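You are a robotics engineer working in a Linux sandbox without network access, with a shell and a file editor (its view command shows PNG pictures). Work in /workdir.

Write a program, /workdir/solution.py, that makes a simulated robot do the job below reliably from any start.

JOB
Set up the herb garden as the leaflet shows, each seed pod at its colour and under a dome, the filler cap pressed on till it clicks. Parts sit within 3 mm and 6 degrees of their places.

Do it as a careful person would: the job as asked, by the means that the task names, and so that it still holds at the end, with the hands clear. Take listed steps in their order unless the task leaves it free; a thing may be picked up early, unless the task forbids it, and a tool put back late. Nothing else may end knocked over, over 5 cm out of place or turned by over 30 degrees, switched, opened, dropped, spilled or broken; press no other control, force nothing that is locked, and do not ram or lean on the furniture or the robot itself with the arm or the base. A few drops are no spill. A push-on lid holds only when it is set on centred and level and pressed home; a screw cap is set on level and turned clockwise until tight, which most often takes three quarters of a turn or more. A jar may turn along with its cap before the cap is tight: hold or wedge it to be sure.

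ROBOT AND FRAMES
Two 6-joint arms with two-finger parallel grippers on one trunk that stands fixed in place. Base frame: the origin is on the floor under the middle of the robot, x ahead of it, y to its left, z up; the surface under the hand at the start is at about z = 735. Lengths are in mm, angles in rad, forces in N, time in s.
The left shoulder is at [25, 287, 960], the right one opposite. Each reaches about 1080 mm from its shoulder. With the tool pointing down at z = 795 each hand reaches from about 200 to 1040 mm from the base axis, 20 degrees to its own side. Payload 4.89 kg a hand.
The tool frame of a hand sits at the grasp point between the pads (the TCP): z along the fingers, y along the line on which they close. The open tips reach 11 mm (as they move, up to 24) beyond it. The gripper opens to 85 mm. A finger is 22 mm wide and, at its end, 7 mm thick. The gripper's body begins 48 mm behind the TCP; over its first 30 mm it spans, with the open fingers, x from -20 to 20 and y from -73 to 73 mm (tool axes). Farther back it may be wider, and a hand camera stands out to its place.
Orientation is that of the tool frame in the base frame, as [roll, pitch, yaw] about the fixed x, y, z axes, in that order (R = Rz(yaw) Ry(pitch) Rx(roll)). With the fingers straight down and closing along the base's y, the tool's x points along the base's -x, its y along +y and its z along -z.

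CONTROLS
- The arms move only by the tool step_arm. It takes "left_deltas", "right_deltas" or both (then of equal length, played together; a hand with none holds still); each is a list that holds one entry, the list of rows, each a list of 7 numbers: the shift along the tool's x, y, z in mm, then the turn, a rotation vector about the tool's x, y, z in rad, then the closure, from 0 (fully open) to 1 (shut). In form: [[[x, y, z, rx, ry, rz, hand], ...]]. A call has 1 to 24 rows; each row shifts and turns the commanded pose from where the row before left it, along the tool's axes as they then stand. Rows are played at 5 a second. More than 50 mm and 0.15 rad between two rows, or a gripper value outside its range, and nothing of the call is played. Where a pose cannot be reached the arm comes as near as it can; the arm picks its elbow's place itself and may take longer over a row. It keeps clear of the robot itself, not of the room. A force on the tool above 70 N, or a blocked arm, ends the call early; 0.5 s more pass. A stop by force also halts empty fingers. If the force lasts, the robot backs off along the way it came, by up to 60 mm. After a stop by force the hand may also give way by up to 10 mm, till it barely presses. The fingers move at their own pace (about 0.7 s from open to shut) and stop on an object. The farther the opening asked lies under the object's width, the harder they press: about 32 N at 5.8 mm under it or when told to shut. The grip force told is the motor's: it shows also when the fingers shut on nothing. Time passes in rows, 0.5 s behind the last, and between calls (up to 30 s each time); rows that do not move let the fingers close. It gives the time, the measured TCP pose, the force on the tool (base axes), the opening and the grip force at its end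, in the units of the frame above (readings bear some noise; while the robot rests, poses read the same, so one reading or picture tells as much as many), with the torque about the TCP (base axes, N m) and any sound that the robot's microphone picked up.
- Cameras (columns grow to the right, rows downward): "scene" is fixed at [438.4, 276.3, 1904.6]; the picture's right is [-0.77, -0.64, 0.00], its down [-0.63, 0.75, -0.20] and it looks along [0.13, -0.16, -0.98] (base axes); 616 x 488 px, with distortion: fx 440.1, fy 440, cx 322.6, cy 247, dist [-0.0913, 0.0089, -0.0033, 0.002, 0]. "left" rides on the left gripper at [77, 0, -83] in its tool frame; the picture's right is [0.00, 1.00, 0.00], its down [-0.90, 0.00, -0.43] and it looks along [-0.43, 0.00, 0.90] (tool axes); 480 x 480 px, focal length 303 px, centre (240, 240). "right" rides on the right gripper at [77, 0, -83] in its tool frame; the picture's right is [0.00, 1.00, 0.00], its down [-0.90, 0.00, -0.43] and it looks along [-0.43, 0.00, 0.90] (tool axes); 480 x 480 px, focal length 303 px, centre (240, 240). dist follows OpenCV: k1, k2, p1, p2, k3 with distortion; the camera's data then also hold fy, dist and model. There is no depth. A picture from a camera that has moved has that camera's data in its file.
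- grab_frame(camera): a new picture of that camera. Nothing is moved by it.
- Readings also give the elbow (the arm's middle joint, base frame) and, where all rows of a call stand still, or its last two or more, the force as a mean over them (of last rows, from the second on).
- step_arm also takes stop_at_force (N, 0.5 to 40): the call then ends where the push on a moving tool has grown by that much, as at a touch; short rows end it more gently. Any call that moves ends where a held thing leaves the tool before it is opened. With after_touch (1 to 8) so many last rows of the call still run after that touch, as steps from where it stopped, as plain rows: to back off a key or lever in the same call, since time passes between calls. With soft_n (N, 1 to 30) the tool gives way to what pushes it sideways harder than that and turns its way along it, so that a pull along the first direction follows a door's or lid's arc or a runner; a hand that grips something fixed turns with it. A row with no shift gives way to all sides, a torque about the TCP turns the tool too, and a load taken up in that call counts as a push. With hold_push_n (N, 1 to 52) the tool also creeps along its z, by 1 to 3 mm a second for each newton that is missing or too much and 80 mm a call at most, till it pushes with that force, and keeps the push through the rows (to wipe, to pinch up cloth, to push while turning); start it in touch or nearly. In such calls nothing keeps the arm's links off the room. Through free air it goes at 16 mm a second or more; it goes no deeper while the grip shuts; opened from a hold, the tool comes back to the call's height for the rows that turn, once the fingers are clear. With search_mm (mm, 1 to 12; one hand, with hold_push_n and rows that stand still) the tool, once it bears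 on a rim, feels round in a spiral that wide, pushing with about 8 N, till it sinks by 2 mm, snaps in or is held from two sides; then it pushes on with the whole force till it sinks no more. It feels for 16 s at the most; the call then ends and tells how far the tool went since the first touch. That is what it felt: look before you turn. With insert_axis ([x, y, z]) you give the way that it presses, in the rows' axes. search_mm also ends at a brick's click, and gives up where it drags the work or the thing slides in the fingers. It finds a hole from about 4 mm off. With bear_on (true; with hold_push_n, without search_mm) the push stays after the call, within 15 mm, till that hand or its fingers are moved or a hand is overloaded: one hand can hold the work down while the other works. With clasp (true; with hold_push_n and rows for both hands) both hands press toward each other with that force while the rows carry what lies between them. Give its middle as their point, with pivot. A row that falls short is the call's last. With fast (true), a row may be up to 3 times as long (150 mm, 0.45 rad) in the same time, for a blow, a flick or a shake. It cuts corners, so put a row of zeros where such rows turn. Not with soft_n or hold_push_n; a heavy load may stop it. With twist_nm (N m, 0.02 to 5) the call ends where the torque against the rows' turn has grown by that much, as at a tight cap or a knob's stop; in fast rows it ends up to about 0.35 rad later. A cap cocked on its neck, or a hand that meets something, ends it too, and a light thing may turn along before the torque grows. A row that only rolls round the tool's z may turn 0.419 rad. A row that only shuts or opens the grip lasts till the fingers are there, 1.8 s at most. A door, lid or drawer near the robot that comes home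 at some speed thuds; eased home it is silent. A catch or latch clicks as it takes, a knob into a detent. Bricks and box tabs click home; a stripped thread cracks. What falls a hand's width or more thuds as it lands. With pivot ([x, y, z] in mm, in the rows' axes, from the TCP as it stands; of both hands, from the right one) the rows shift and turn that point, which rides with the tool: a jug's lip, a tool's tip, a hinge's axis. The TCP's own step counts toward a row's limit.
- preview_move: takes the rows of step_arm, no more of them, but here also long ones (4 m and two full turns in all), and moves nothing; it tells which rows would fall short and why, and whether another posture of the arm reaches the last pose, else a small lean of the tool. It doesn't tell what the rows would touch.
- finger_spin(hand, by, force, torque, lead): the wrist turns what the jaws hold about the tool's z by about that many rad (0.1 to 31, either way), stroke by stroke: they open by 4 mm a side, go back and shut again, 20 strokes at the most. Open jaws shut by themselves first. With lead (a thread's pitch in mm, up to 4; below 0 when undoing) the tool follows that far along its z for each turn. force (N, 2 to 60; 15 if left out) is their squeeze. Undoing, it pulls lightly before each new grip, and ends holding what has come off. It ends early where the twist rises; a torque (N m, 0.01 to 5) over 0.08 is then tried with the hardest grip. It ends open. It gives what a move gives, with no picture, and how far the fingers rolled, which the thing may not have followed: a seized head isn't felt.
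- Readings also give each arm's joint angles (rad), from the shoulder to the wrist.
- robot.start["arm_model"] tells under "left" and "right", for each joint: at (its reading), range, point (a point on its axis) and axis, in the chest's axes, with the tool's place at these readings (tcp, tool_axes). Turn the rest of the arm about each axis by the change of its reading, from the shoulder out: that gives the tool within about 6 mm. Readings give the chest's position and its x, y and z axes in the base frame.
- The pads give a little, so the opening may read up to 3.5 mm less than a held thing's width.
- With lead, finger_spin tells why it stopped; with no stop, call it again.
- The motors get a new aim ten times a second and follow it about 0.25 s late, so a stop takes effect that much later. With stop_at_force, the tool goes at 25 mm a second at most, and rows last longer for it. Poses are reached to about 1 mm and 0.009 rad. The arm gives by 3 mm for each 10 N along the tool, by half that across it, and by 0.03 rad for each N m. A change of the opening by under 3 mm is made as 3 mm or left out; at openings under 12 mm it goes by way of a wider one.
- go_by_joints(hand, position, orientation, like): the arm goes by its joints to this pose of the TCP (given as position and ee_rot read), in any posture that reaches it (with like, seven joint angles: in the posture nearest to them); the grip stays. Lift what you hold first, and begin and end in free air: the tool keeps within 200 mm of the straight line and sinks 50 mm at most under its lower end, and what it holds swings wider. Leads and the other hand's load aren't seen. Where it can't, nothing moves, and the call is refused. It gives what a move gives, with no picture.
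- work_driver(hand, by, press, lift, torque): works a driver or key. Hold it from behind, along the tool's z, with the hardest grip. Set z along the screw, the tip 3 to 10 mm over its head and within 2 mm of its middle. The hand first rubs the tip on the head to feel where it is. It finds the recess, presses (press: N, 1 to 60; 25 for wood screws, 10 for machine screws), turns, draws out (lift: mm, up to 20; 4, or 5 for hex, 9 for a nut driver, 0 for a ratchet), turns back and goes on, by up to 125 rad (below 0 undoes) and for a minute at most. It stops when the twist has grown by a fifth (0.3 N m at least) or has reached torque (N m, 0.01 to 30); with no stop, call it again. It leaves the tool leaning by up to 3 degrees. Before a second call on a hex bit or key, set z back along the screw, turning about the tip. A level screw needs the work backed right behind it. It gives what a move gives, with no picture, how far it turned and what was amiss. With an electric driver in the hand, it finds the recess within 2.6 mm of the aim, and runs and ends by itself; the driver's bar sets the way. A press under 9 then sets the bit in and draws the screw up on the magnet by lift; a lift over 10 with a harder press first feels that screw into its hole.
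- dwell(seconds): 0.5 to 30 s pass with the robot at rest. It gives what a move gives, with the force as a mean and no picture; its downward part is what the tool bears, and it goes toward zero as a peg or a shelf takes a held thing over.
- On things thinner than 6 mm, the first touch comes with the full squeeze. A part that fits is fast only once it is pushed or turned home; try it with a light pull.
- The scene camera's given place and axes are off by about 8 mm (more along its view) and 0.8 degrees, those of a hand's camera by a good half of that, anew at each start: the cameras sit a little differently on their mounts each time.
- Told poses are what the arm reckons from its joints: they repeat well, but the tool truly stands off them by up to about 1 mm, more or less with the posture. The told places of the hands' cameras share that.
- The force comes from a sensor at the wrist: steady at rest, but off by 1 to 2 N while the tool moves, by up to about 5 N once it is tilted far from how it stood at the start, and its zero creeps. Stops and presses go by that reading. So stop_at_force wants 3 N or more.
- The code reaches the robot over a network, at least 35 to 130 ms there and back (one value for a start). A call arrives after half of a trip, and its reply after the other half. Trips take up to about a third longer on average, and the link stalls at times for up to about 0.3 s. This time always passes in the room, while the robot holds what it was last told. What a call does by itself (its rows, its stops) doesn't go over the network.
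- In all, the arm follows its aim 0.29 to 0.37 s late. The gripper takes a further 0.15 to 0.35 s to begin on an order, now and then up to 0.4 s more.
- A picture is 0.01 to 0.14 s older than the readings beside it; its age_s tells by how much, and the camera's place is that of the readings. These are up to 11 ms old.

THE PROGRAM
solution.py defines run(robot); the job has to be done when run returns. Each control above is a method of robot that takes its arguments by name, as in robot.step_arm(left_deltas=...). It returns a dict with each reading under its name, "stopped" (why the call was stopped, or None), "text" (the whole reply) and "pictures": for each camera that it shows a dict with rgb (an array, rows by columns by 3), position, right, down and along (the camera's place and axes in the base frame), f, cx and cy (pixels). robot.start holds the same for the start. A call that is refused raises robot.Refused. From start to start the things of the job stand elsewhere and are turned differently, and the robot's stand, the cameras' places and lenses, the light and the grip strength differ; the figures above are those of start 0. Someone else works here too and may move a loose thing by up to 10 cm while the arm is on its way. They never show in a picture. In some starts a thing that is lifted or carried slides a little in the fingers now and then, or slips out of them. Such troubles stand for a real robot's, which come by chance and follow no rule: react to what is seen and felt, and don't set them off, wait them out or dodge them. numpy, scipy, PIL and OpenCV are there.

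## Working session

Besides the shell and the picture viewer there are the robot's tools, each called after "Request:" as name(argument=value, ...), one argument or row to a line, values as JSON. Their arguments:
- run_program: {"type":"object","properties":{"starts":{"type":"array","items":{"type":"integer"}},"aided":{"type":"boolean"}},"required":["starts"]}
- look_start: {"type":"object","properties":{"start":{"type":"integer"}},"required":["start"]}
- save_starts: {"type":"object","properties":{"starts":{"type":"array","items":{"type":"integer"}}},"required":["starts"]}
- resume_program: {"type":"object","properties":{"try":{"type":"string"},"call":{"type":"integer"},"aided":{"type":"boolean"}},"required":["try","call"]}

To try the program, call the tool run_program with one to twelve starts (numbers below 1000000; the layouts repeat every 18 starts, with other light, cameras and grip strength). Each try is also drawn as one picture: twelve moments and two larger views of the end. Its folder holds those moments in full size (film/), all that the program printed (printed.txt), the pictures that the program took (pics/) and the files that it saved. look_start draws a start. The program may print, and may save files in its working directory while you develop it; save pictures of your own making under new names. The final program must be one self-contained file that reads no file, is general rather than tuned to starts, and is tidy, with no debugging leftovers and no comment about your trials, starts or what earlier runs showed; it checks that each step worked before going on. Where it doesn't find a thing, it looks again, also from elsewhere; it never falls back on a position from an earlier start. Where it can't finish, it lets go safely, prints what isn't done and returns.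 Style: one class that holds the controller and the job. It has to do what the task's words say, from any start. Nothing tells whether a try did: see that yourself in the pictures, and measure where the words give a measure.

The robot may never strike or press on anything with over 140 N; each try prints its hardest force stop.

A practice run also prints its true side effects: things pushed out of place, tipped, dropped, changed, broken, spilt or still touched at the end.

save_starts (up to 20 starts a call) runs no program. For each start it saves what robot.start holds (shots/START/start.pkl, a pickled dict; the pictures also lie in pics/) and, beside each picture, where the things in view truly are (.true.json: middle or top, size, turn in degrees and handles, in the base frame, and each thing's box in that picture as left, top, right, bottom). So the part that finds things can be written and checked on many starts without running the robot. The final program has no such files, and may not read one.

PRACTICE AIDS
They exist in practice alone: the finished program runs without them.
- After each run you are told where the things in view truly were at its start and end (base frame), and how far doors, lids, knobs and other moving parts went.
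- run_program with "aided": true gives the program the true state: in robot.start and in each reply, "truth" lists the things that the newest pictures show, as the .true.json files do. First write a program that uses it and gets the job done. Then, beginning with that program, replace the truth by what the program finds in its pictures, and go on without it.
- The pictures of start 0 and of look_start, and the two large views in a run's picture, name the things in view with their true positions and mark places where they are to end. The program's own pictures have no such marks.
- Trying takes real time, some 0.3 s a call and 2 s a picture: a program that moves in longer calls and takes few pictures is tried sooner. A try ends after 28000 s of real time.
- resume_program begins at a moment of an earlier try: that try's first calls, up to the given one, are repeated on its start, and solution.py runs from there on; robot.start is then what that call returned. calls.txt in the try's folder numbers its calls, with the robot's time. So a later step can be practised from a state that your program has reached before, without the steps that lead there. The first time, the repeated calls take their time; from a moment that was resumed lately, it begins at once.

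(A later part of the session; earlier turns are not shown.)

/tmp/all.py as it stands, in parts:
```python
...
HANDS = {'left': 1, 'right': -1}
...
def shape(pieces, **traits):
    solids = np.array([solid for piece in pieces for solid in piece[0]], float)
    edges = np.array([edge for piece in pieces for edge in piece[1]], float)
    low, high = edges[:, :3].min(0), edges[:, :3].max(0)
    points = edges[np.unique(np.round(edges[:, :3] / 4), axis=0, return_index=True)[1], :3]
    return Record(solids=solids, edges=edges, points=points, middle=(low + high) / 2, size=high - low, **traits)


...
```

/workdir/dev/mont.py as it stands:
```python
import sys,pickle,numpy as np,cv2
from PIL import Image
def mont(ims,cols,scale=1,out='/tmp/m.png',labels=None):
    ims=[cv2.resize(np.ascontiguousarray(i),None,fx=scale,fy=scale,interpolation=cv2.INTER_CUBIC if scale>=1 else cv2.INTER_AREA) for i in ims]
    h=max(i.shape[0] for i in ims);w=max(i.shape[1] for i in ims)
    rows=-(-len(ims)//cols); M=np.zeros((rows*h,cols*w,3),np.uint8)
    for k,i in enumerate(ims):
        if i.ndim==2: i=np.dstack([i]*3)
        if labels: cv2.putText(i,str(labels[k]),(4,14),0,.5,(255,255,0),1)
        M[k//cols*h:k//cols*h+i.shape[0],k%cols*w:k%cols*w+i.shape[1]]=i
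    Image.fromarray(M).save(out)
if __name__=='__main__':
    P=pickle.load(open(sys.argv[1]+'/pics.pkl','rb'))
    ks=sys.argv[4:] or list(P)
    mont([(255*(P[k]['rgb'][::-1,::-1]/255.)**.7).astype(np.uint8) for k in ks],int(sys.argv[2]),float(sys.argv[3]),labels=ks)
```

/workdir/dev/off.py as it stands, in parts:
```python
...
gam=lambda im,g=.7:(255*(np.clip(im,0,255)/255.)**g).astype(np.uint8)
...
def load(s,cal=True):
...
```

```bash
cd /workdir/dev; cat src/60_plan.py src/70_handle.py; cat debug.py build.py rv.py off.py t9.py
```

```text
    # ------------------------------------------------------------ planning

    def room(self, *without, also=()):
        """Everything that a hand has to keep clear of, as solids and as points on edges."""
        furniture = np.vstack([BEAM, self.leaflet])
        solids, points = [furniture, placed(TABLE_TOP, frame(UP * self.table))], [np.zeros((0, 3))]
        for thing in (*self.located(*without), *also):
            wobbly = thing in self.loose(POST) and tilt_of(thing.pose) < 20
            solids.append(placed(thing.kind.solids + np.array([0, 0, 0, 3, 3, 3, 0]) * wobbly, thing.pose))
            points.append(apply(thing.pose, thing.kind.points))
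        return Record(solids=np.vstack(solids), points=np.vstack(points), furniture=furniture)

    def seat(self, step):
        """Where the part of a step belongs."""
        base = step.base
        return (self.tank.pose if base is None else base.part.pose if base.part else self.seat(base)) @ step.offset

    def way_out(self, thing, *without):
        """The least step aside after which a thing can be lifted past the others, or None if it is covered."""
        own, points = placed(thing.kind.solids, thing.pose), apply(thing.pose, thing.kind.points)
        others = [other for other in self.located(thing, *without) if other in self.loose()]
        solids = np.vstack([NOTHING, *(placed(other.kind.solids, other.pose) for other in others)])
        edges = np.vstack([points[:0], *(apply(other.pose, other.kind.points) for other in others)])
        edges = edges[((edges > points.min(0) - 15) & (edges < points.max(0) + 15))[:, :2].all(1)]
        everything = self.room(thing, *without).solids

        def overlap(shift):
            return -min(distances(solids, points + shift, 0).min(), distances(own, edges - shift, 0).min(initial=0))

        for step in [np.zeros(3)] + [np.r_[size * way, 3] for size in (6, 12) for way in CIRCLE[::3]]:
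            if step.any() and distances(everything, points + step, 0).min() < 0:
                continue
            if all(overlap(step + lift * UP) <= (0 if step.any() else 1.5) for lift in range(4, 80, 4)):
                return step
        return None

    def plan(self, thing, start, goal, *without):
        """The roomiest way to carry a thing from start to goal in one grasp; its cost is infinite if there is none."""
        kind, best, known = thing.kind, Record(cost=np.inf), {}
        aside = self.way_out(thing, *without) if start is thing.pose else np.zeros(3)
        if aside is None:
            return best
        rooms = [self.room(thing, *without, also=[Record(kind=kind, pose=pose)]) for pose in (start, goal)]
        tops = [apply(pose, kind.points)[:, 2].max() for pose in (start, goal)]

        def stop(hand, tool, width, end):
            """At one end of the way: the cost, how far to open, and the shift that takes the open fingers clear."""
            key = (hand, width, end, np.round(tool + 1e-4, 2).astype(np.float32).tobytes())
            if key not in known:
                away = unit(UP - tool[2, 1] * tool[:3, 1]) * max(tops[end] - tool[2, 3] + 55, 60)
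                cost, opening = strain(hand, tool), None
                if cost < np.inf:
                    crowd, opening = min((crowding(hand, tool, width + slack, rooms[end]), width + slack)
                                         for slack in (5, 9, 16))
                    free = crowd < np.inf and all(crowding(hand, frame(share * away) @ tool, opening, rooms[end]) < np.inf
                                                  for share in (0.15, 0.35, 0.6, 1))
                    cost += crowd if free else np.inf
                known[key] = Record(cost=cost, opening=opening, away=away)
            return known[key]

        goals = [goal @ turn('z', yaw) for yaw in range(0, 360, kind.period or 15)]
        nearer = min(HANDS, key=lambda hand: spacing(self.trays[hand].pose, start))
        options = [(grasp.cost + 25 * (hand != nearer), hand, grasp) for hand in HANDS for grasp in kind.grasps]
        bounds = [cost + strain(hand, start @ grasp.pose) + leaning(goal @ grasp.pose) for cost, hand, grasp in options]
        for index in np.argsort(bounds):
            cost, hand, grasp = options[index]
            if bounds[index] + 3 >= best.cost:
                break
            pick = stop(hand, start @ grasp.pose, grasp.width, 0)
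            for end in goals if cost + pick.cost < best.cost else ():
                place = stop(hand, end @ grasp.pose, grasp.width, 1)
                if cost + pick.cost + place.cost < best.cost:
                    best = Record(cost=cost + pick.cost + place.cost, thing=thing, hand=hand, grasp=grasp,
                                  pick=pick, place=place, aside=aside, goal=end, step=None)
        return best

    def free_spots(self, thing):
        """For each way in which a thing can rest, the best place on the table to put it down for a while."""
        kind, room = thing.kind, self.room(thing)
        behind = self.leaflet[:, :2] + np.outer((-1, 1), self.leaflet[:, 3] * self.leaflet[:, [7, 10]]).reshape(-1, 2)
        hull = ConvexHull(np.vstack([room.points[::5, :2], behind]))
        spots = grid(np.arange(330, 900, 20), np.arange(-600, 600, 20), [self.table])
        solids = room.solids[room.solids[:, 2] > self.table]
        for rest in kind.lying + [frame()] * (kind is not POST):
            for yaw in range(0, 360 if tilt_of(rest) > 1 else kind.period or 1, 45):
                pose = turn('z', yaw) @ rest
                corners = apply(pose, kind.middle + kind.size * grid((-0.5, 0.5), (-0.5, 0.5), (-0.5, -0.2, 0.2, 0.5)))
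                points = (spots[:, None] + corners).reshape(-1, 3)
                on_table = (points[:, :2] @ hull.equations[:, :2].T + hull.equations[:, 2]).max(1) < 0
                space = (distances(solids, points, 70) * on_table).reshape(len(spots), -1).min(1)
                best = np.argmax(space - 0.05 * norm(spots - thing.pose[:3, 3], axis=1))
                if space[best] > 12:
                    yield frame(spots[best]) @ pose

    def plan_parking(self, thing, *without):
        """The best move of a thing to a free spot, with the cost of its move from there to its seat added."""
        seat = self.seat(next(step for step in self.steps if step.kind is thing.kind and not step.part))
        best = Record(cost=np.inf)
        for spot in self.free_spots(thing):
            move = self.plan(thing, thing.pose, spot, *without)
            if move.cost + EXTRA_MOVE < best.cost:
                move.cost += EXTRA_MOVE + self.plan(thing, spot, seat, *without).cost
                best = min(best, move, key=cost_of)
        return best

    def next_move(self, step):
        """A move that does the step, or else one that prepares it: to get a better grasp or to make room."""
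        seat, best = self.seat(step), Record(cost=np.inf)
        parts = sorted(self.parts_for(step), key=lambda thing: tilt_of(thing.pose))
        for thing in parts:
            if best.cost > ROOMY / 2:
                best = min(best, self.plan(thing, thing.pose, seat), key=cost_of)
        best.step = step
        for thing in parts if best.cost > ROOMY else ():
            best = min(best, self.plan_parking(thing), key=cost_of)
            for other in self.located(thing):
                if other in self.loose() and distances(placed(other.kind.solids, other.pose),
                                                       apply(thing.pose, thing.kind.points), 80).min() < 80:
                    eased = self.plan(thing, thing.pose, seat, other).cost
                    if eased + EXTRA_MOVE < best.cost:
                        move = self.plan_parking(other)
                        move.cost += eased - EXTRA_MOVE
                        best = min(best, move, key=cost_of)
        return best

    # ------------------------------------------------------------ handling

    def confirm(self, thing, view, span=8):
        """Updates where a thing is from a close view; tells whether it is still about where it was."""
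        kind, others = thing.kind, self.opaque(thing)
        shifts = grid(*[np.arange(-span, span + 0.1, 0.8)] * 2, [0])
        scores = shift_scores(kind, thing.pose, shifts, [view]) - 0.005 * norm(shifts, axis=1)
        pose = fit(kind, frame(shifts[scores.argmax()]) @ thing.pose, [view], others, SLIDING)
        score, count = match(kind, pose, [view], others)
        note_fit(self, 'confirm', thing, pose, view)  #D
        if score > 0.6 * kind.proof:
            thing.pose = pose
        return score > 0.6 * kind.proof

    def pick_up(self, move):
        hand, thing, grasp = move.hand, move.thing, move.grasp
        self.take_turn(hand)
        self.opening[hand] = move.pick.opening
        self.travel(hand, frame(move.pick.away) @ thing.pose @ grasp.pose)
        if not self.confirm(thing, self.snap(hand)):
            raise Mishap(f'the {thing.kind.name} is not where it was')
        tool = thing.pose @ grasp.pose
        if not self.move(hand, frame(0.8 * move.pick.away) @ tool, tool, stride=5, stop_at_force=5):
            raise Mishap(f'the fingers met something beside the {thing.kind.name}')
        self.set_fingers(hand, grasp.width - 9)
        log('   grip', self.width(hand), self.reading[hand + '_grasp_force'], self.force(hand))  #D
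        thing.in_hand = inv(grasp.pose)
        tool = frame(move.aside) @ tool
        self.move(hand, tool, raised(tool, 30), stride=10)
        self.move(hand, raised(tool, 60), stride=20)

    def set_down(self, move):
        hand, thing, step = move.hand, move.thing, move.step
        kind = thing.kind
        entry = kind.entry if step else 0
        self.travel(hand, raised(move.goal @ inv(thing.in_hand), entry + 14), thing)
        view = self.snap(hand)
        thing.pose = self.aim[hand] @ thing.in_hand
        log('   carried', self.width(hand), self.reading[hand + '_grasp_force'], self.force(hand))  #D
        note_fit(self, 'held6', thing, fit(kind, thing.pose, [view], self.opaque(thing), ANY_WAY), view)  #D
        note_fit(self, 'held3', thing, fit(kind, thing.pose, [view], self.opaque(thing), SLIDING), view)  #D
        if step:
            base = step.base.part if step.base else self.tank
            note_fit(self, 'base', base, fit(base.kind, base.pose, [view], self.opaque(base), SLIDING), view)  #D
        tool = move.goal @ inv(thing.in_hand)
        self.move(hand, raised(tool, entry + 6))
        self.move(hand, raised(tool, -12), stride=1.5, stop_at_force=4)
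        thing.pose = self.aim[hand] @ thing.in_hand
        log('   touch at', round(thing.pose[2, 3] - move.goal[2, 3], 1), self.force(hand), self.reading['text'][-120:].replace('\n', '|') if 'sound' in self.reading['text'] else '')  #D
        self.set_fingers(hand, move.place.opening)
        self.move(hand, frame(move.place.away) @ self.aim[hand], stride=20)
        self.confirm(thing, self.snap(hand))
        if step:
            step.part = thing
        if kind is CAP:
            self.set_fingers(hand, 0)
            tool = frame(apply(thing.pose, (0, 0, 13 + 4 + tip_reach(0)))) @ tool_down((0, 0, 0))
            self.travel(hand, raised(tool, 30))
            self.move(hand, tool)
            self.move(hand, raised(tool, -25), stride=1.2, stop_at_force=40)
            log(self.reading['text'], ps(self.aim[hand]), ps(tool), list(self.reading))  #D
            self.move(hand, raised(tool, 60))
        if kind in (DECK, CAP, POST, HOOD, PUMP) or step is [s for s in self.steps if s.kind is kind][-1]:
            views = self.look_at(hand, thing.pose[:3, 3], ((0, 10), (-80, 15), (0, -33)), 250)
            for other in [self.tank] + [s.part for s in self.steps if s.kind is kind]:
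                pose = fit(other.kind, other.pose, views, self.opaque(other), ANY_WAY)
                log('   3D', other.kind.name, ps(inv(self.tank.pose) @ pose), np.array(match(other.kind, pose, views, self.opaque(other))))  #D
                if kind in (DECK, POST) and other.kind is kind:
                    other.pose = pose

    # ------------------------------------------------------------ the job

    def parts_for(self, step):
        """The loose parts that would do for a step: for a seed pod, the one with the colour of its strip."""
        parts = self.loose(step.kind)
        if step.kind is POD:
            waiting = [other for other in self.steps if other.kind is POD and not other.part]
            likeness = np.array([[other.hue @ part.hue for part in parts] for other in waiting])
            parts = [parts[linear_sum_assignment(-likeness)[1][waiting.index(step)]]]
        return [part for part in parts if part.pose is not None]

    def run(self):
        if not resume(self):  #D
          self.steps = leaflet_steps()
          self.things += [Record(kind=step.kind, pose=None, hue=np.zeros(3)) for step in self.steps]
          self.survey()
        for step in self.steps:
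            while not step.part:
                checkpoint(self, step)  #D
                move = self.next_move(step)
                note_move(move)  #D
                self.pick_up(move)
                self.set_down(move)
        for hand in HANDS:
            self.stand_aside(hand)


def run(robot):
    Gardener(robot).run()


# ======== development harness
import pickle, time, os, sys, traceback
np.set_printoptions(suppress=True, precision=2, linewidth=200)
cv2.setNumThreads(1)
_LOG = open('log.txt', 'w'); _CALLS = [0]; _META = []; _FITS = []; _T0 = time.time()
_KINDS = {**TRAYS, **{k.name: k for k in (TANK, PUMP, DECK, CAP, POT, POD, DOME, POST, HOOD)}}
def _kn(k): return next(n for n, v in _KINDS.items() if v is k)
def log(*a): print(*a, file=_LOG, flush=True)
def ps(p): return f'({p[0,3]:.1f},{p[1,3]:.1f},{p[2,3]:.1f} y{yaw_of(p):.1f} t{tilt_of(p):.1f})'
class _P(pickle.Pickler):
    def persistent_id(s, o):
        if o is Record: return 'Record'
        return next((n for n, v in _KINDS.items() if v is o), None)
class _U(pickle.Unpickler):
    def persistent_load(s, n): return Record if n == 'Record' else _KINDS[n]
class _Stop(BaseException): pass
def checkpoint(G, step):
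    i = G.steps.index(step)
    log(f'== step {i} {step.kind.name} call {_CALLS[0]} t={G.reading["time"]:.0f} real={time.time()-_T0:.0f} cpu={time.process_time():.0f}')
    os.makedirs('ck', exist_ok=True)
    _P(open(f'ck/{_CALLS[0]}.pkl', 'wb')).dump({k: v for k, v in G.__dict__.items() if k != 'robot'})
    if i >= STOP_AT: raise _Stop
def resume(G):
    if RESUME:
        G.__dict__.update(_U(open(f'/workdir/runs/{RESUME[0]}/ck/{RESUME[1]}.pkl', 'rb')).load()); _CALLS[0] = RESUME[1]
        for a, b in zip(G.steps, leaflet_steps()): a.offset = b.offset
    return RESUME
def keep_view(G, view, picture):
    view.n = len(_META); os.makedirs('v', exist_ok=True)
    cv2.imwrite(f'v/{view.n}.png', np.asarray(picture['rgb'])[..., ::-1])
    _META.append(dict({k: v for k, v in picture.items() if k != 'rgb'}, hand=view.hand, fingers=view.fingers, mount=G.mount[view.hand], aim=G.aim[view.hand], call=_CALLS[0], things=[(_kn(t.kind), t.pose) for t in G.things]))
def note_fit(G, tag, thing, pose, view):
    others = G.opaque(thing); sc, n = match(thing.kind, pose, [view], others); R = G.aim[view.hand][:3, :3]
    d = (apply(pose, thing.kind.middle) - apply(thing.pose, thing.kind.middle)) @ R
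    r = np.degrees(Rotation.from_matrix(pose[:3, :3] @ thing.pose[:3, :3].T).as_rotvec()) @ R
    log(f'   {tag}#{len(_FITS)} {thing.kind.name} v{view.n} {sc:.2f}/{n} d={d.round(1)} r={r.round(1)}')
    _FITS.append(dict(tag=tag, kind=_kn(thing.kind), before=thing.pose, pose=pose, view=view.n, others=others, score=sc, count=n, d=d, r=r))
def note_move(m):
    if m.cost == np.inf: return log('   no plan')
    a, b = (angle_between((p @ m.grasp.pose)[:3, 2], -UP) for p in (m.thing.pose, m.goal))
    log(f'   plan {m.thing.kind.name}{ps(m.thing.pose)} {"" if m.step else "PARK" + ps(m.goal)} {m.hand} c{m.cost:.0f} ({m.pick.cost:.0f},{m.place.cost:.0f}) w{m.grasp.width} o{m.pick.opening}/{m.place.opening} lean {a:.0f}/{b:.0f}')
class _Proxy:
    def __init__(s, r): s._r = r; s.start = r.start; s.Refused = r.Refused
    def __getattr__(s, n):
        def call(**k):
            _CALLS[0] += 1
            o = getattr(s._r, n)(**k)
            extra = {a: b for a, b in o.items() if not a.startswith(('left_', 'right_', 'chest', 'stopped')) and 'joints allow' not in a and a not in ('time', 'text', 'stopped', 'pictures', 'truth')}
            if extra and n != 'grab_frame': log('   *', _CALLS[0], str(extra)[:260])
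            return o
        return call
_run = run
def run(robot):
    try: _run(_Proxy(robot))
    except _Stop: pass
    except Exception: log(traceback.format_exc()); print('CRASH', traceback.format_exc()[-200:])
    finally: pickle.dump((_META, _FITS), open('meta.pkl', 'wb')); log(f'END calls {_CALLS[0]} real={time.time()-_T0:.0f} cpu={time.process_time():.0f}')
import sys,glob,re
a=dict(x.split('=') for x in sys.argv[1:])
s=''.join(open(f).read() for f in sorted(glob.glob('/workdir/dev/src/*.py')))
if 'final' in a:
    s=''.join(l for l in s.splitlines(True) if not l.rstrip().endswith('#D'))
else:
    r=(a['run'],int(a['call'])) if 'run' in a else None
    s+=f"\nRESUME={r}\nSTOP_AT={a.get('stop',99)}\n"+open('/workdir/dev/debug.py').read()+(open(a['extra']).read() if 'extra' in a else '')
compile(s,'s','exec'); open('/workdir/solution.py','w').write(s); print(len(s.splitlines()),'lines')
from off import *
KN={**TRAYS,**{k.name:k for k in(TANK,PUMP,DECK,CAP,POT,POD,DOME,POST,HOOD)}}
class Run:
    def __init__(s,name):
        s.d=glob.glob(f'/workdir/runs/{name}*')[0]; s.meta,s.fits=pickle.load(open(s.d+'/meta.pkl','rb'))
    def view(s,n):
        m=s.meta[n]; v=make_view(dict(m,rgb=cv2.imread(f'{s.d}/v/{n}.png')[...,::-1]),m['hand'],m['fingers']); v.pose=v.told@m['mount']; v.n=n; return v
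    def raw(s,n): return gam(cv2.imread(f'{s.d}/v/{n}.png')[::-1,::-1,::-1])
    def crop(s,i,size=380,pad=40):
        f=s.fits[i]; return crop(KN[f['kind']],f['pose'],s.view(f['view']),size,f['others'],pad)
if __name__=='__main__':
    R=Run(sys.argv[1]); a=sys.argv[3:]
    mont([cv2.resize(R.raw(int(x[1:])),(400,400),interpolation=cv2.INTER_AREA) if x[0]=='v' else R.crop(int(x),400) for x in a],int(sys.argv[2]),labels=a)
import os; os.environ['OMP_NUM_THREADS']='1'; os.environ['OPENBLAS_NUM_THREADS']='1'
import pickle,sys,glob,json,time
_s=''.join(open(f).read() for f in sorted(glob.glob('/workdir/dev/src/*.py'))); open('/tmp/all.py','w').write(_s); exec(compile(_s,'/tmp/all.py','exec'))
cv2.setNumThreads(1)
from mont import mont
np.set_printoptions(suppress=True,precision=2,linewidth=200)
gam=lambda im,g=.7:(255*(np.clip(im,0,255)/255.)**g).astype(np.uint8)
def at(x,y,z,yaw): return frame((x,y,z))@turn('z',yaw)
F4=np.diag([5,5,5,0,0,.1])[:,[0,1,2,5]]; F6=np.diag([5,5,5,.1,.1,.1]);F3=F4[:,[0,1,3]]
def crop(kind,pose,v,size=460,others=NOTHING,pad=20):
    _,p,n=visible_edges(kind,pose,v,others); uv=project(v,p); a=project(v,apply(pose,kind.edges[:,:3])).clip(0,480); c=(a.min(0)+a.max(0))/2; s=size/((a.max(0)-a.min(0)).max()+pad)
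    im=cv2.warpAffine(gam(v.rgb),np.array([[s,0,size/2-s*c[0]],[0,s,size/2-s*c[1]]]),(size,size),flags=cv2.INTER_CUBIC)
    for q in (uv-c)*s+size/2: cv2.circle(im,tuple(np.round(q*8).astype(int)),8,(255,0,0),-1,cv2.LINE_AA,3)
    return im[::-1,::-1].copy()
def overlay(things,v,s=2):
    im=cv2.resize(gam(v.rgb),None,fx=s,fy=s,interpolation=cv2.INTER_CUBIC)
    for i,(kind,pose) in enumerate(things):
        _,p,n=visible_edges(kind,pose,v,NOTHING)
        for q in (project(v,p)+.5)*s-.5: cv2.circle(im,tuple(np.round(q*8).astype(int)),6,[(255,0,0),(0,255,0),(255,0,255),(0,255,255)][i%4],-1,cv2.LINE_AA,3)
    return im[::-1,::-1].copy()
def load(s,cal=True):
    P=pickle.load(open(f'/workdir/runs/{"005" if s==0 else "006"}_start{s}/pics.pkl','rb'))
    W={k:make_view(c,c['hand'],placed(hand_shape(85).fingers,c['tcp'])) for k,c in P.items() if k!='scene' and k[0]!='g'}
    f=f'/tmp/cal{s}.pkl'
    if not os.path.exists(f): pickle.dump({h:calibrate([v for v in W.values() if v.hand==h]) for h in HANDS},open(f,'wb'))
    C=pickle.load(open(f,'rb'))
    if cal:
        for v in W.values(): v.pose=v.told@C[v.hand][0]
    tr=json.load(open(f'/workdir/shots/{s}/pics/000_scene.true.json'))['things']
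    return W,np.vstack([c[1] for c in C.values()]),tr
VERB=[0]
def log(*a):
    if VERB[0]: print(*a)
def keep_view(*a): pass
def ps(p): return f'({p[0,3]:.1f},{p[1,3]:.1f},{p[2,3]:.1f} y{yaw_of(p):.1f} t{tilt_of(p):.1f})'
from rv import *
R=Run('008'); ims=[]
def fc(v,aim,w):
    k=shape([block(0,s*(w/2+3.5),22,7,tip_reach(w)-37.5,tip_reach(w)) for s in(-1,1)]); f=v.fingers; v.fingers=NOTHING
    return crop(k,aim,v,640,pad=30)[100:560]
for n,w in((3,85),(10,85),(57,22.9)): ims.append(fc(R.view(n),R.meta[n]['aim'],w))
for i in (12,77,97):
    f=R.fits[i]; ims.append(crop(KN[f['kind']],f['before'],R.view(f['view']),640,f['others'],30))
mont(ims,3)
```

```bash
cd /workdir; ls runs; ls runs/008_start6 runs/006_start1; cat dev/t6.py dev/t7.py; nproc; free -g; ls /tmp/*.pkl | head -40
```

```text
002_start13
003_start0
004_start0
005_start0
006_start1
006_start10
006_start11
006_start12
006_start2
006_start3
006_start4
006_start5
006_start6
006_start7
006_start8
006_start9
007_start0
008_start6
runs/006_start1:
calls.txt
film.png
pics.pkl
printed.txt
solution.py

runs/008_start6:
calls.txt
ck
film.png
log.txt
meta.pkl
printed.txt
solution.py
v
from off import *
import off
KN={**TRAYS,**{k.name:k for k in(TANK,PUMP,DECK,CAP,POT,POD,DOME,POST,HOOD)}}
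def world(s):
    st=pickle.load(open(f'../shots/{s}/start.pkl','rb')); G=Gardener(Record(start=st)); G.steps=leaflet_steps(); G.things+=[Record(kind=x.kind,pose=None) for x in G.steps]
    f=f'/tmp/w{s}.pkl'
    if not os.path.exists(f):
        W,pts,tr=load(s,False); L=[]; off.log=lambda *a: L.append(' '.join(a[1:])) if 'judge' in a[0] else 0
        t=time.time()
        G.digest(list(W.values()),{h:darkest_patch([W[f'o{h[0]}0'],W[f'o{h[0]}1']],(330,sg*320-230),(950,sg*320+230),735) for h,sg in HANDS.items()})
        print(s,f'{time.time()-t:.0f}s','; '.join(l[:50] for l in L),flush=True)
        pickle.dump(([t.pose for t in G.things],G.leaflet),open(f,'wb'))
    P,G.leaflet=pickle.load(open(f,'rb'))
    for t,p in zip(G.things,P): t.pose=p
    return G
if __name__=='__main__':
  for s in map(int,sys.argv[1:]):
    G=world(s); print('   missing',[t.kind.name for t in G.things if t.pose is None],[ps(inv(G.trays['left'].pose)@t.pose) for t in G.things if t.kind in(POST,PUMP) and t.pose is not None])
from t6 import *
Gardener.parts_for=lambda self,step:self.loose(step.kind)[:1] if step.kind is POD else self.loose(step.kind)
for s in map(int,sys.argv[1:]):
    G=world(s); out=f'== {s} '; t=time.time()
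    for st in G.steps:
        for k in range(4):
            m=G.next_move(st)
            if m.cost==np.inf: out+=f'\n  !! {st.kind.name} FAIL\n'; th=G.parts_for(st)[0]; th.pose=G.seat(st); st.part=th; break
            a,b=(angle_between((p@m.grasp.pose)[:3,2],-UP) for p in (m.thing.pose,m.goal))
            if m.step and m.cost<16: out+=f'{m.cost:.0f} '
            else: out+=f'[{m.thing.kind.name[-4:]}{"" if m.step else " PARK"+ps(m.goal)} {m.hand[0]} c{m.cost:.0f} ({m.pick.cost:.0f},{m.place.cost:.0f}) w{m.grasp.width} l{a:.0f}/{b:.0f}] '
            m.thing.pose=m.goal
            if m.step: st.part=m.thing; break
    print(out,f'{time.time()-t:.0f}s',flush=True)
2
               total        used        free      shared  buff/cache   available
Mem:               3           0           3           0           0           3
Swap:              0           0           0
/tmp/cal0.pkl
/tmp/cal1.pkl
/tmp/cal10.pkl
/tmp/cal11.pkl
/tmp/cal12.pkl
/tmp/cal2.pkl
/tmp/cal3.pkl
/tmp/cal4.pkl
/tmp/cal5.pkl
/tmp/cal6.pkl
/tmp/cal7.pkl
/tmp/cal8.pkl
/tmp/cal9.pkl
/tmp/ov0.pkl
/tmp/ov1.pkl
/tmp/ov10.pkl
/tmp/ov11.pkl
/tmp/ov12.pkl
/tmp/ov2.pkl
/tmp/ov3.pkl
/tmp/ov4.pkl
/tmp/ov5.pkl
/tmp/ov6.pkl
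/tmp/ov7.pkl
/tmp/ov8.pkl
/tmp/ov9.pkl
/tmp/th0.pkl
/tmp/th1.pkl
/tmp/th10.pkl
/tmp/th11.pkl
/tmp/th12.pkl
/tmp/th2.pkl
/tmp/th3.pkl
/tmp/th4.pkl
/tmp/th5.pkl
/tmp/th6.pkl
/tmp/th7.pkl
/tmp/th8.pkl
/tmp/th9.pkl
/tmp/w0.pkl
```

View /workdir/start0/pics/000_scene.png

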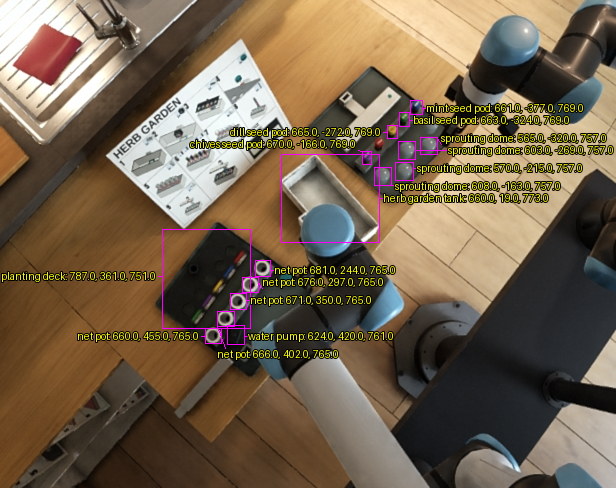

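```bash
cd /workdir; grep -v '^   \*' runs/008_start6/log.txt | grep -v 'judge' | cut -c1-170 | awk 'NR<=135'
```

```text
   found tray (594.8,360.6,735.5 y-91.9 t0.0)
   found tray (599.9,-264.0,734.6 y-89.9 t0.0)
   found tank (593.8,45.5,735.3 y-95.8 t0.0)
   found deck (686.3,356.8,739.0 y-92.1 t0.0)
   found lamp hood (739.5,-264.2,739.0 y-90.0 t0.0)
   found net pot (480.6,399.2,739.0 y-0.1 t0.0)
   found net pot (567.4,308.3,739.0 y1.3 t0.0)
   found net pot (571.1,413.8,739.0 y1.2 t0.0)
   found net pot (565.5,255.6,739.0 y-0.7 t0.0)
   found net pot (573.1,466.6,739.0 y0.8 t0.0)
   found seed pod (569.3,-264.2,739.0 y0.9 t0.0)
   found seed pod (569.4,-211.5,739.0 y0.1 t0.0)
   found seed pod (569.5,-369.8,739.0 y-0.1 t0.0)
   found seed pod (569.4,-317.0,739.0 y0.6 t0.0)
   found seed pod (569.2,-159.1,739.0 y-1.0 t0.0)
   found filler cap (458.6,277.8,739.0 y1.0 t0.0)
   found dome (472.3,-211.8,739.0 y-2.6 t0.0)
   found dome (508.8,-158.4,739.0 y-1.0 t0.0)
   found dome (508.7,-370.5,739.0 y-1.8 t0.0)
   found dome (508.9,-263.5,739.0 y-0.6 t0.0)
   found dome (471.4,-315.7,739.0 y1.3 t0.0)
   found lamp post (506.9,459.0,739.0 y79.7 t0.0)
   found pump (456.3,339.9,739.0 y94.0 t0.0)
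[[-0.42  0.61 -0.97  0.72  1.  ]
 [ 1.   -0.98  0.19  0.31 -0.43]
 [ 0.09 -0.31  1.   -0.91 -0.94]
 [-1.    0.99 -0.26 -0.24  0.49]
 [ 0.34 -0.11 -0.87  1.    0.72]]
   tank right (593.0,45.0,735.1 y-95.5 t0.0)
   tank left (594.4,44.9,735.7 y-95.6 t0.0)
== step 0 pump call 45 t=113 real=123 cpu=31
   plan pump(456.3,339.9,739.0 y94.0 t0.0)  left c5 (3,3) w40 o56/56 lean 0/0
   confirm#0 pump v20 0.50/129 d=[-0.9 -0.4  0. ] r=[0. 0. 2.]
   grip 40.0 39.1 [-0.4  0.2  0. ]
   carried 40.0 39.3 [-0.6  0.2 -1. ]
   held6#1 pump v21 0.51/116 d=[-3.2 -0.8  3.9] r=[1.  1.  1.1]
   held3#2 pump v21 0.35/123 d=[-0.5  0.   0. ] r=[-0.   0.  -2.9]
   base#3 tank v21 0.53/179 d=[-0.4 -0.1  0. ] r=[0.  0.  0.1]
   stop: stopped in row 13 (left hand): the force on the tool changed by as muc [-0.3  0.3  0.2]
   touch at 6.2 [-0.3  0.3  0.2] 
   confirm#4 pump v22 0.43/128 d=[-0.1  0.4 -0. ] r=[-0.  0.  1.]
   3D tank (0.8,0.1,1.1 y-0.1 t0.9) [   0.55 1771.  ]
   3D pump (-0.3,35.6,9.0 y179.5 t4.0) [  0.46 394.  ]
== step 1 deck call 64 t=150 real=162 cpu=32
   plan deck(686.3,356.8,739.0 y-92.1 t0.0)  left c4 (2,2) w26 o42/42 lean 0/0
   confirm#5 deck v26 0.59/506 d=[-0.1 -0.3  0. ] r=[-0.  0. -0.]
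   grip 25.9 33.5 [ 0.1 -0.4 -0.1]
   carried 25.9 33.1 [-0.5  0.2 -1.6]
   held6#6 deck v27 0.74/322 d=[ 0.   0.7 -0.4] r=[ 0.1 -0.5 -0.3]
   held3#7 deck v27 0.71/323 d=[-0.   0.7  0. ] r=[-0.   0.  -0.3]
   base#8 tank v27 0.72/36 d=[-0.3 -0.4  0. ] r=[-0.   0.  -0.3]
   stop: stopped in row 8 (left hand): the force on the tool changed by as much [-0.8 -0.3 -0.7]
   touch at 4.3 [-0.8 -0.3 -0.7] 
   confirm#9 deck v28 0.57/508 d=[-0.9 -0.1  0. ] r=[-0.  -0.  -0.4]
   3D tank (-0.2,-0.1,-0.3 y-0.1 t0.3) [  0.68 939.  ]
   3D deck (-0.6,0.9,73.9 y0.3 t2.9) [   0.7 1581. ]
== step 2 filler cap call 83 t=185 real=202 cpu=33
   plan filler cap(458.6,277.8,739.0 y1.0 t0.0)  left c3 (2,1) w33 o49/49 lean 0/3
   confirm#10 filler cap v32 0.88/41 d=[-0.6 -0.6  0. ] r=[-0.   0.  -1.1]
   grip 32.8 38.9 [-0.4  0.3 -0.2]
   carried 32.8 39.6 [-0.8  0.3 -0.8]
   held6#11 filler cap v33 0.73/45 d=[-0.7  0.9  0.8] r=[ 0.4 -2.5 -0. ]
   held3#12 filler cap v33 0.61/46 d=[-0.3  0.9  0. ] r=[-0.   0.  -0.1]
   base#13 deck v33 0.69/369 d=[-0.4 -0.1  0. ] r=[-0.  0. -0.]
   stop: stopped in row 8 (left hand): the force on the tool changed by as much [-0.4  0.2  0.1]
   touch at 11.5 [-0.4  0.2  0.1] 
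   confirm#14 filler cap v34 0.42/56 d=[ 3.2  0.5 -0.2] r=[ 0.  -0.   0.4]
   SHORT (626.6,44.3,851.6 y180.0 t180.0) (626.4,44.1,862.2 y179.9 t179.3) 2, -337.2, 1368.0]
left joints allow a turn about the tool's z of: [3.316, -2.618]
chest position: [-0.8, 0.1, 959.9]
chest axes: [[1.0, 0.0, 0.0007], [0.0, 1.0, 0.0], [-0.0007, 0.0, 1.0]]
heard: snap
time: 221.9
left_position: [626.4, 44.1, 862.2]
left_ee_rot: [3.138, 0.012, 3.14]
left_contact_force: [-7.0, 3.3, 23.7]
left_mean force: [-6.8, 3.14, 23.71]
left_moment: [0.03, -0.18, 0.01]
left_grip_width: 0.0
left_grasp_force: 29.8
left_joint angles: [0.389, 0.586, 0.0, 1.555, 2.15, 1.58, 0.387]
left_elbow: [274.9, 324.1, 1314.0]
right_position: [428.3, -559.6, 1175.4]
right_ee_rot: [-3.141, 0.003, 3.138]
right_contact_force: [0.1, -0.8, 0.2]
right_mean force: [0.09, -0.65, 0.08]
right_moment: [0.12, 0.01, 0.02]
right_grip_width: 85.1
right_grasp_force: 0.0
right_joint angles: [-0.71, -0.283, 0.0, 1.728, 1.449, 1.569, -0.705]
right_elbow: [-25.2, -337.2, 1368.0]
left joints allow a turn about the tool's z of: [3.316, -2.618]
chest position: [-0.8, 0.1, 959.9]
chest axes: [[1.0, 0.0, 0.0007], [0.0, 1.0, 0.0], [-0.0007, 0.0, 1.0]]
heard: snap (626.4,44.1,862.2 y179.9 t179.3) (626.6,44.3,876.6 y180.0 t180.0) ['stopped', 'text', 'time', 'left_position', 'left_ee_rot', 'left_contact_force', 'left_mean
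   SHORT (626.6,44.3,936.6 y180.0 t180.0) (627.8,44.8,925.7 y179.9 t179.4) 
right_elbow: [-25.2, -337.2, 1368.0]
left joints allow a turn about the tool's z of: [3.316, -2.618]
chest position: [0.1, -0.1, 960.1]
chest axes: [[1.0, 0.0, 0.0], [0.0, 1.0, 0.0], [0.0, 0.0, 1.0]]
   3D tank (-0.2,-1.0,-0.3 y-0.1 t0.2) [  0.7 885. ]
   3D filler cap (-0.8,37.0,89.6 y74.8 t4.6) [  0.82 169.  ]
== step 3 net pot call 107 t=234 real=260 cpu=34
   plan net pot(573.1,466.6,739.0 y0.8 t0.0)  left c4 (2,3) w38 o54/54 lean 12/9
   confirm#15 net pot v38 0.91/87 d=[0.2 0.3 0. ] r=[ 0.1  0.  -0.5]
   grip 34.7 25.6 [-0.8 -0.2  1.9]
   carried 34.7 26.3 [ 0.   0.5 -0.8]
   held6#16 net pot v39 0.61/85 d=[-0.4  0.2  2. ] r=[1.2 0.7 0.3]
   held3#17 net pot v39 0.53/81 d=[ 0.8 -0.5  0.1] r=[ 0.1  0.  -0.5]
   base#18 deck v39 0.73/379 d=[-0.1 -0.2 -0. ] r=[-0.  -0.   0.1]
   stop: stopped in row 8 (left hand): the force on the tool changed by as much [-0.1  0.3 -0.1]
   touch at 0.2 [-0.1  0.3 -0.1] 
   confirm#19 net pot v40 0.91/85 d=[-0. -1. -0.] r=[-0.1 -0.   0.3]
== step 4 net pot call 121 t=267 real=303 cpu=35
   plan net pot(565.5,255.6,739.0 y-0.7 t0.0)  left c4 (1,3) w38 o54/54 lean 0/3
   confirm#20 net pot v41 0.90/93 d=[-1.2 -0.4  0. ] r=[0.  0.  0.2]
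   grip 34.0 24.4 [-0.5  0.  -0.6]
   carried 34.0 23.6 [-0.7  0.1 -0.5]
   held6#21 net pot v42 0.66/98 d=[-3.1  0.2  2.5] r=[-1.1 -1.1  0.7]
   held3#22 net pot v42 0.53/98 d=[-0.8 -0.1  0. ] r=[-0.1  0.1 -3. ]
   base#23 deck v42 0.70/208 d=[-0.3 -0.2 -0. ] r=[ 0.  -0.   0.1]
   stop: stopped in row 10 (left hand): the force on the tool changed by as muc [-0.9 -0.1 -0.4]
   touch at -0.6 [-0.9 -0.1 -0.4] 
   confirm#24 net pot v43 0.92/78 d=[ 0.4  0.2 -0. ] r=[ 0. -0.  1.]
== step 5 net pot call 135 t=297 real=344 cpu=35
   plan net pot(571.1,413.8,739.0 y1.2 t0.0)  left c4 (1,3) w38 o54/54 lean 0/3
   confirm#25 net pot v44 0.90/92 d=[-0.3 -0.3  0. ] r=[0.  0.  0.6]
   grip 34.4 35.2 [-1.1  0.   2.9]
   carried 34.4 35.0 [-0.5  0.  -0.6]
   held6#26 net pot v45 0.58/100 d=[ 1.1 -0.8  1.5] r=[-0.6  0.1 -0.3]
   held3#27 net pot v45 0.52/100 d=[ 2.3 -1.4 -0.1] r=[-0.1  0.1 -2.9]
   base#28 deck v45 0.80/186 d=[-0.6 -0.5 -0. ] r=[ 0.  -0.   0.1]
   stop: stopped in row 9 (left hand): the force on the tool changed by as much [-1.2  0.2  0.3]
   touch at -0.3 [-1.2  0.2  0.3] 
   confirm#29 net pot v46 0.92/77 d=[1.1 0.7 0. ] r=[ 0.  -0.   0.5]
```

```bash
cd /workdir/dev; python t9.py; ls -la /tmp/m.png
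```

```text
-rw-r--r-- 1 agent agent 2001070 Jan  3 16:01 /tmp/m.png
```

View /tmp/m.png

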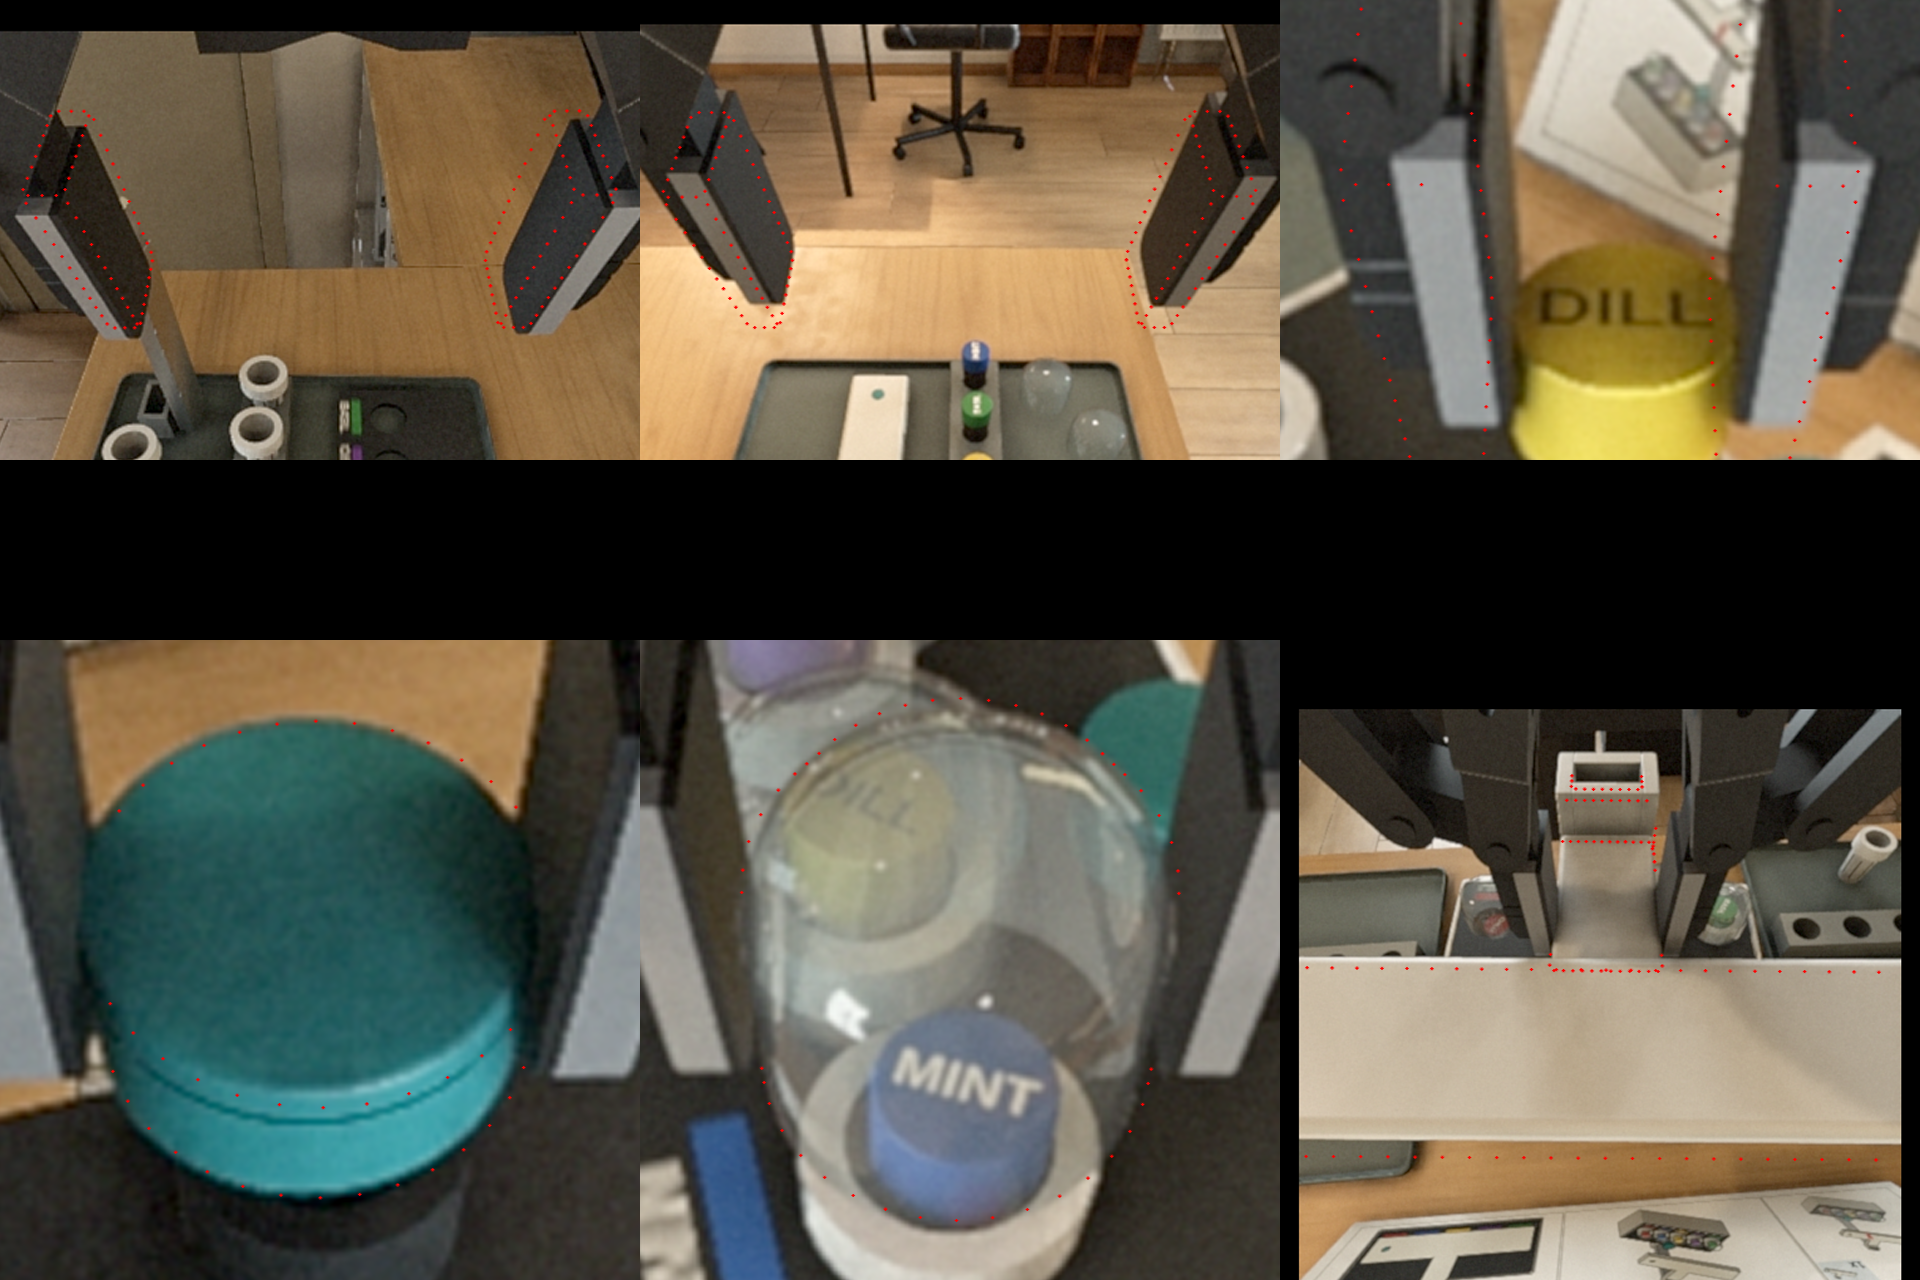

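```bash
cd /workdir/dev; cat > f1.py <<'E'
from off import *
ims=[]
for s in range(18):
    st=pickle.load(open(f'../shots/{s}/start.pkl','rb'))
    print(s,[(h,round(st['pictures'][h]['f'],1),round(st['pictures'][h]['cx'],1),round(st['pictures'][h]['cy'],1),'dist' in st['pictures'][h],st['pictures'][h]['rgb'].shape[0]) for h in HANDS])
for s in (0,3,7):
    W,_,_=load(s)
    for h in HANDS:
        V=[v for v in W.values() if v.hand==h]
        m=np.mean([v.rgb for v in V],0); ims.append(cv2.resize(gam(m,.6)[::-1,::-1][40:230],None,fx=2,fy=2,interpolation=cv2.INTER_CUBIC)); print(len(V))
cv2.imwrite('/tmp/m.png',np.vstack([np.hstack(ims[i:i+2]) for i in (0,2,4)])[...,::-1])
P=pickle.load(open('/workdir/runs/006_start1/pics.pkl','rb')); print(list(P)); c=P['ol0']; print({k:v for k,v in c.items() if k!='rgb'})
E
python f1.py
```

```text
0 [('left', 303.2, 240.0, 240.0, False, 480), ('right', 303.2, 240.0, 240.0, False, 480)]
1 [('left', 303.2, 240.0, 240.0, False, 480), ('right', 303.2, 240.0, 240.0, False, 480)]
2 [('left', 303.2, 240.0, 240.0, False, 480), ('right', 303.2, 240.0, 240.0, False, 480)]
3 [('left', 303.2, 240.0, 240.0, False, 480), ('right', 303.2, 240.0, 240.0, False, 480)]
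4 [('left', 303.2, 240.0, 240.0, False, 480), ('right', 303.2, 240.0, 240.0, False, 480)]
5 [('left', 303.2, 240.0, 240.0, False, 480), ('right', 303.2, 240.0, 240.0, False, 480)]
6 [('left', 303.2, 240.0, 240.0, False, 480), ('right', 303.2, 240.0, 240.0, False, 480)]
7 [('left', 303.2, 240.0, 240.0, False, 480), ('right', 303.2, 240.0, 240.0, False, 480)]
8 [('left', 303.2, 240.0, 240.0, False, 480), ('right', 303.2, 240.0, 240.0, False, 480)]
9 [('left', 303.2, 240.0, 240.0, False, 480), ('right', 303.2, 240.0, 240.0, False, 480)]
10 [('left', 303.2, 240.0, 240.0, False, 480), ('right', 303.2, 240.0, 240.0, False, 480)]
11 [('left', 303.2, 240.0, 240.0, False, 480), ('right', 303.2, 240.0, 240.0, False, 480)]
12 [('left', 303.2, 240.0, 240.0, False, 480), ('right', 303.2, 240.0, 240.0, False, 480)]
13 [('left', 303.2, 240.0, 240.0, False, 480), ('right', 303.2, 240.0, 240.0, False, 480)]
14 [('left', 303.2, 240.0, 240.0, False, 480), ('right', 303.2, 240.0, 240.0, False, 480)]
15 [('left', 303.2, 240.0, 240.0, False, 480), ('right', 303.2, 240.0, 240.0, False, 480)]
16 [('left', 303.2, 240.0, 240.0, False, 480), ('right', 303.2, 240.0, 240.0, False, 480)]
17 [('left', 303.2, 240.0, 240.0, False, 480), ('right', 303.2, 240.0, 240.0, False, 480)]
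9
9
9
9
9
9
['ol0', 'or0', 'ol1', 'or1', 'sl0', 'sl1', 'sl2', 'sl3', 'sl4', 'tl0', 'tl1', 'sr0', 'sr1', 'sr2', 'sr3', 'sr4', 'tr0', 'tr1', 'scene']
{'position': array([ 662.5,  270.3, 1233.3]), 'right': array([ 0.,  1., -0.]), 'down': array([ 0.9 , -0.  ,  0.43]), 'along': array([ 0.43, -0.  , -0.9 ]), 'f': 303.2, 'cx': 240.0, 'cy': 240.0, 'age_s': 0.041, 'hand': 'left', 'tcp': array([[  -1. ,    0. ,   -0. ,  739.6],
       [   0. ,    1. ,   -0. ,  269.7],
       [   0. ,   -0. ,   -1. , 1150.1],
       [   0. ,    0. ,    0. ,    1. ]]), 'cmd': array([[  -1.,    0.,    0.,  740.],
       [   0.,    1.,    0.,  270.],
       [  -0.,    0.,   -1., 1150.],
       [   0.,    0.,    0.,    1.]]), 'width': 85.2, 'q': [0.023, 0.478, 0.0, 0.953, 1.428, 1.569, 0.023], 'truth': [{'name': 'herb garden tank', 'centre': [699.0, -7.0, 773.0], 'size': [260.0, 147.0, 76.0], 'yaw': 173.0, 'tilt': 0, 'foot_top_z': [735.0, 811.0]}, {'name': 'water pump', 'centre': [637.0, 356.0, 761.0], 'size': [40.0, 30.0, 44.0], 'yaw': -4.0, 'tilt': 0, 'foot_top_z': [739.0, 783.0]}, {'name': 'planting deck', 'centre': [849.0, 304.0, 751.0], 'size': [250.0, 110.0, 24.0], 'yaw': -91.0, 'tilt': 0, 'foot_top_z': [739.0, 763.0]}, {'name': 'net pot', 'centre': [735.0, 413.0, 765.0], 'size': [38.0, 36.0, 52.0], 'yaw': -91.0, 'tilt': 0, 'foot_top_z': [739.0, 791.0]}, {'name': 'basil seed pod', 'centre': [722.0, -385.0, 769.0], 'size': [23.0, 23.0, 60.0], 'yaw': -88.0, 'tilt': 0, 'foot_top_z': [739.0, 799.0]}, {'name': 'sprouting dome', 'centre': [654.0, -229.0, 757.0], 'size': [46.0, 46.0, 36.0], 'yaw': -88.0, 'tilt': 0, 'foot_top_z': [739.0, 775.0]}, {'name': 'net pot', 'centre': [734.0, 360.0, 765.0], 'size': [38.0, 36.0, 52.0], 'yaw': -91.0, 'tilt': 0, 'foot_top_z': [739.0, 791.0]}, {'name': 'chives seed pod',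 'centre': [716.0, -227.0, 769.0], 'size': [23.0, 23.0, 60.0], 'yaw': -88.0, 'tilt': 0, 'foot_top_z': [739.0, 799.0]}, {'name': 'sprouting dome', 'centre': [620.0, -283.0, 757.0], 'size': [46.0, 46.0, 36.0], 'yaw': -88.0, 'tilt': 0, 'foot_top_z': [739.0, 775.0]}, {'name': 'net pot', 'centre': [732.0, 307.0, 765.0], 'size': [38.0, 36.0, 52.0], 'yaw': -91.0, 'tilt': 0, 'foot_top_z': [739.0, 791.0]}, {'name': 'dill seed pod', 'centre': [720.0, -332.0, 769.0], 'size': [23.0, 23.0, 60.0], 'yaw': -88.0, 'tilt': 0, 'foot_top_z': [739.0, 799.0]}, {'name': 'sprouting dome', 'centre': [658.0, -335.0, 757.0], 'size': [46.0, 46.0, 36.0], 'yaw': -88.0, 'tilt': 0, 'foot_top_z': [739.0, 775.0]}, {'name': 'net pot', 'centre': [618.0, 410.0, 765.0], 'size': [38.0, 36.0, 52.0], 'yaw': 89.0, 'tilt': 0, 'foot_top_z': [739.0, 791.0]}, {'name': 'mint seed pod', 'centre': [725.0, -438.0, 769.0], 'size': [23.0, 23.0, 60.0], 'yaw': -88.0, 'tilt': 0, 'foot_top_z': [739.0, 799.0]}, {'name': 'sprouting dome', 'centre': [625.0, -389.0, 757.0], 'size': [46.0, 46.0, 36.0], 'yaw': -88.0, 'tilt': 0, 'foot_top_z': [739.0, 775.0]}, {'name': 'net pot', 'centre': [730.0, 202.0, 765.0], 'size': [38.0, 36.0, 52.0], 'yaw': -91.0, 'tilt': 0, 'foot_top_z': [739.0, 791.0]}]}
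```

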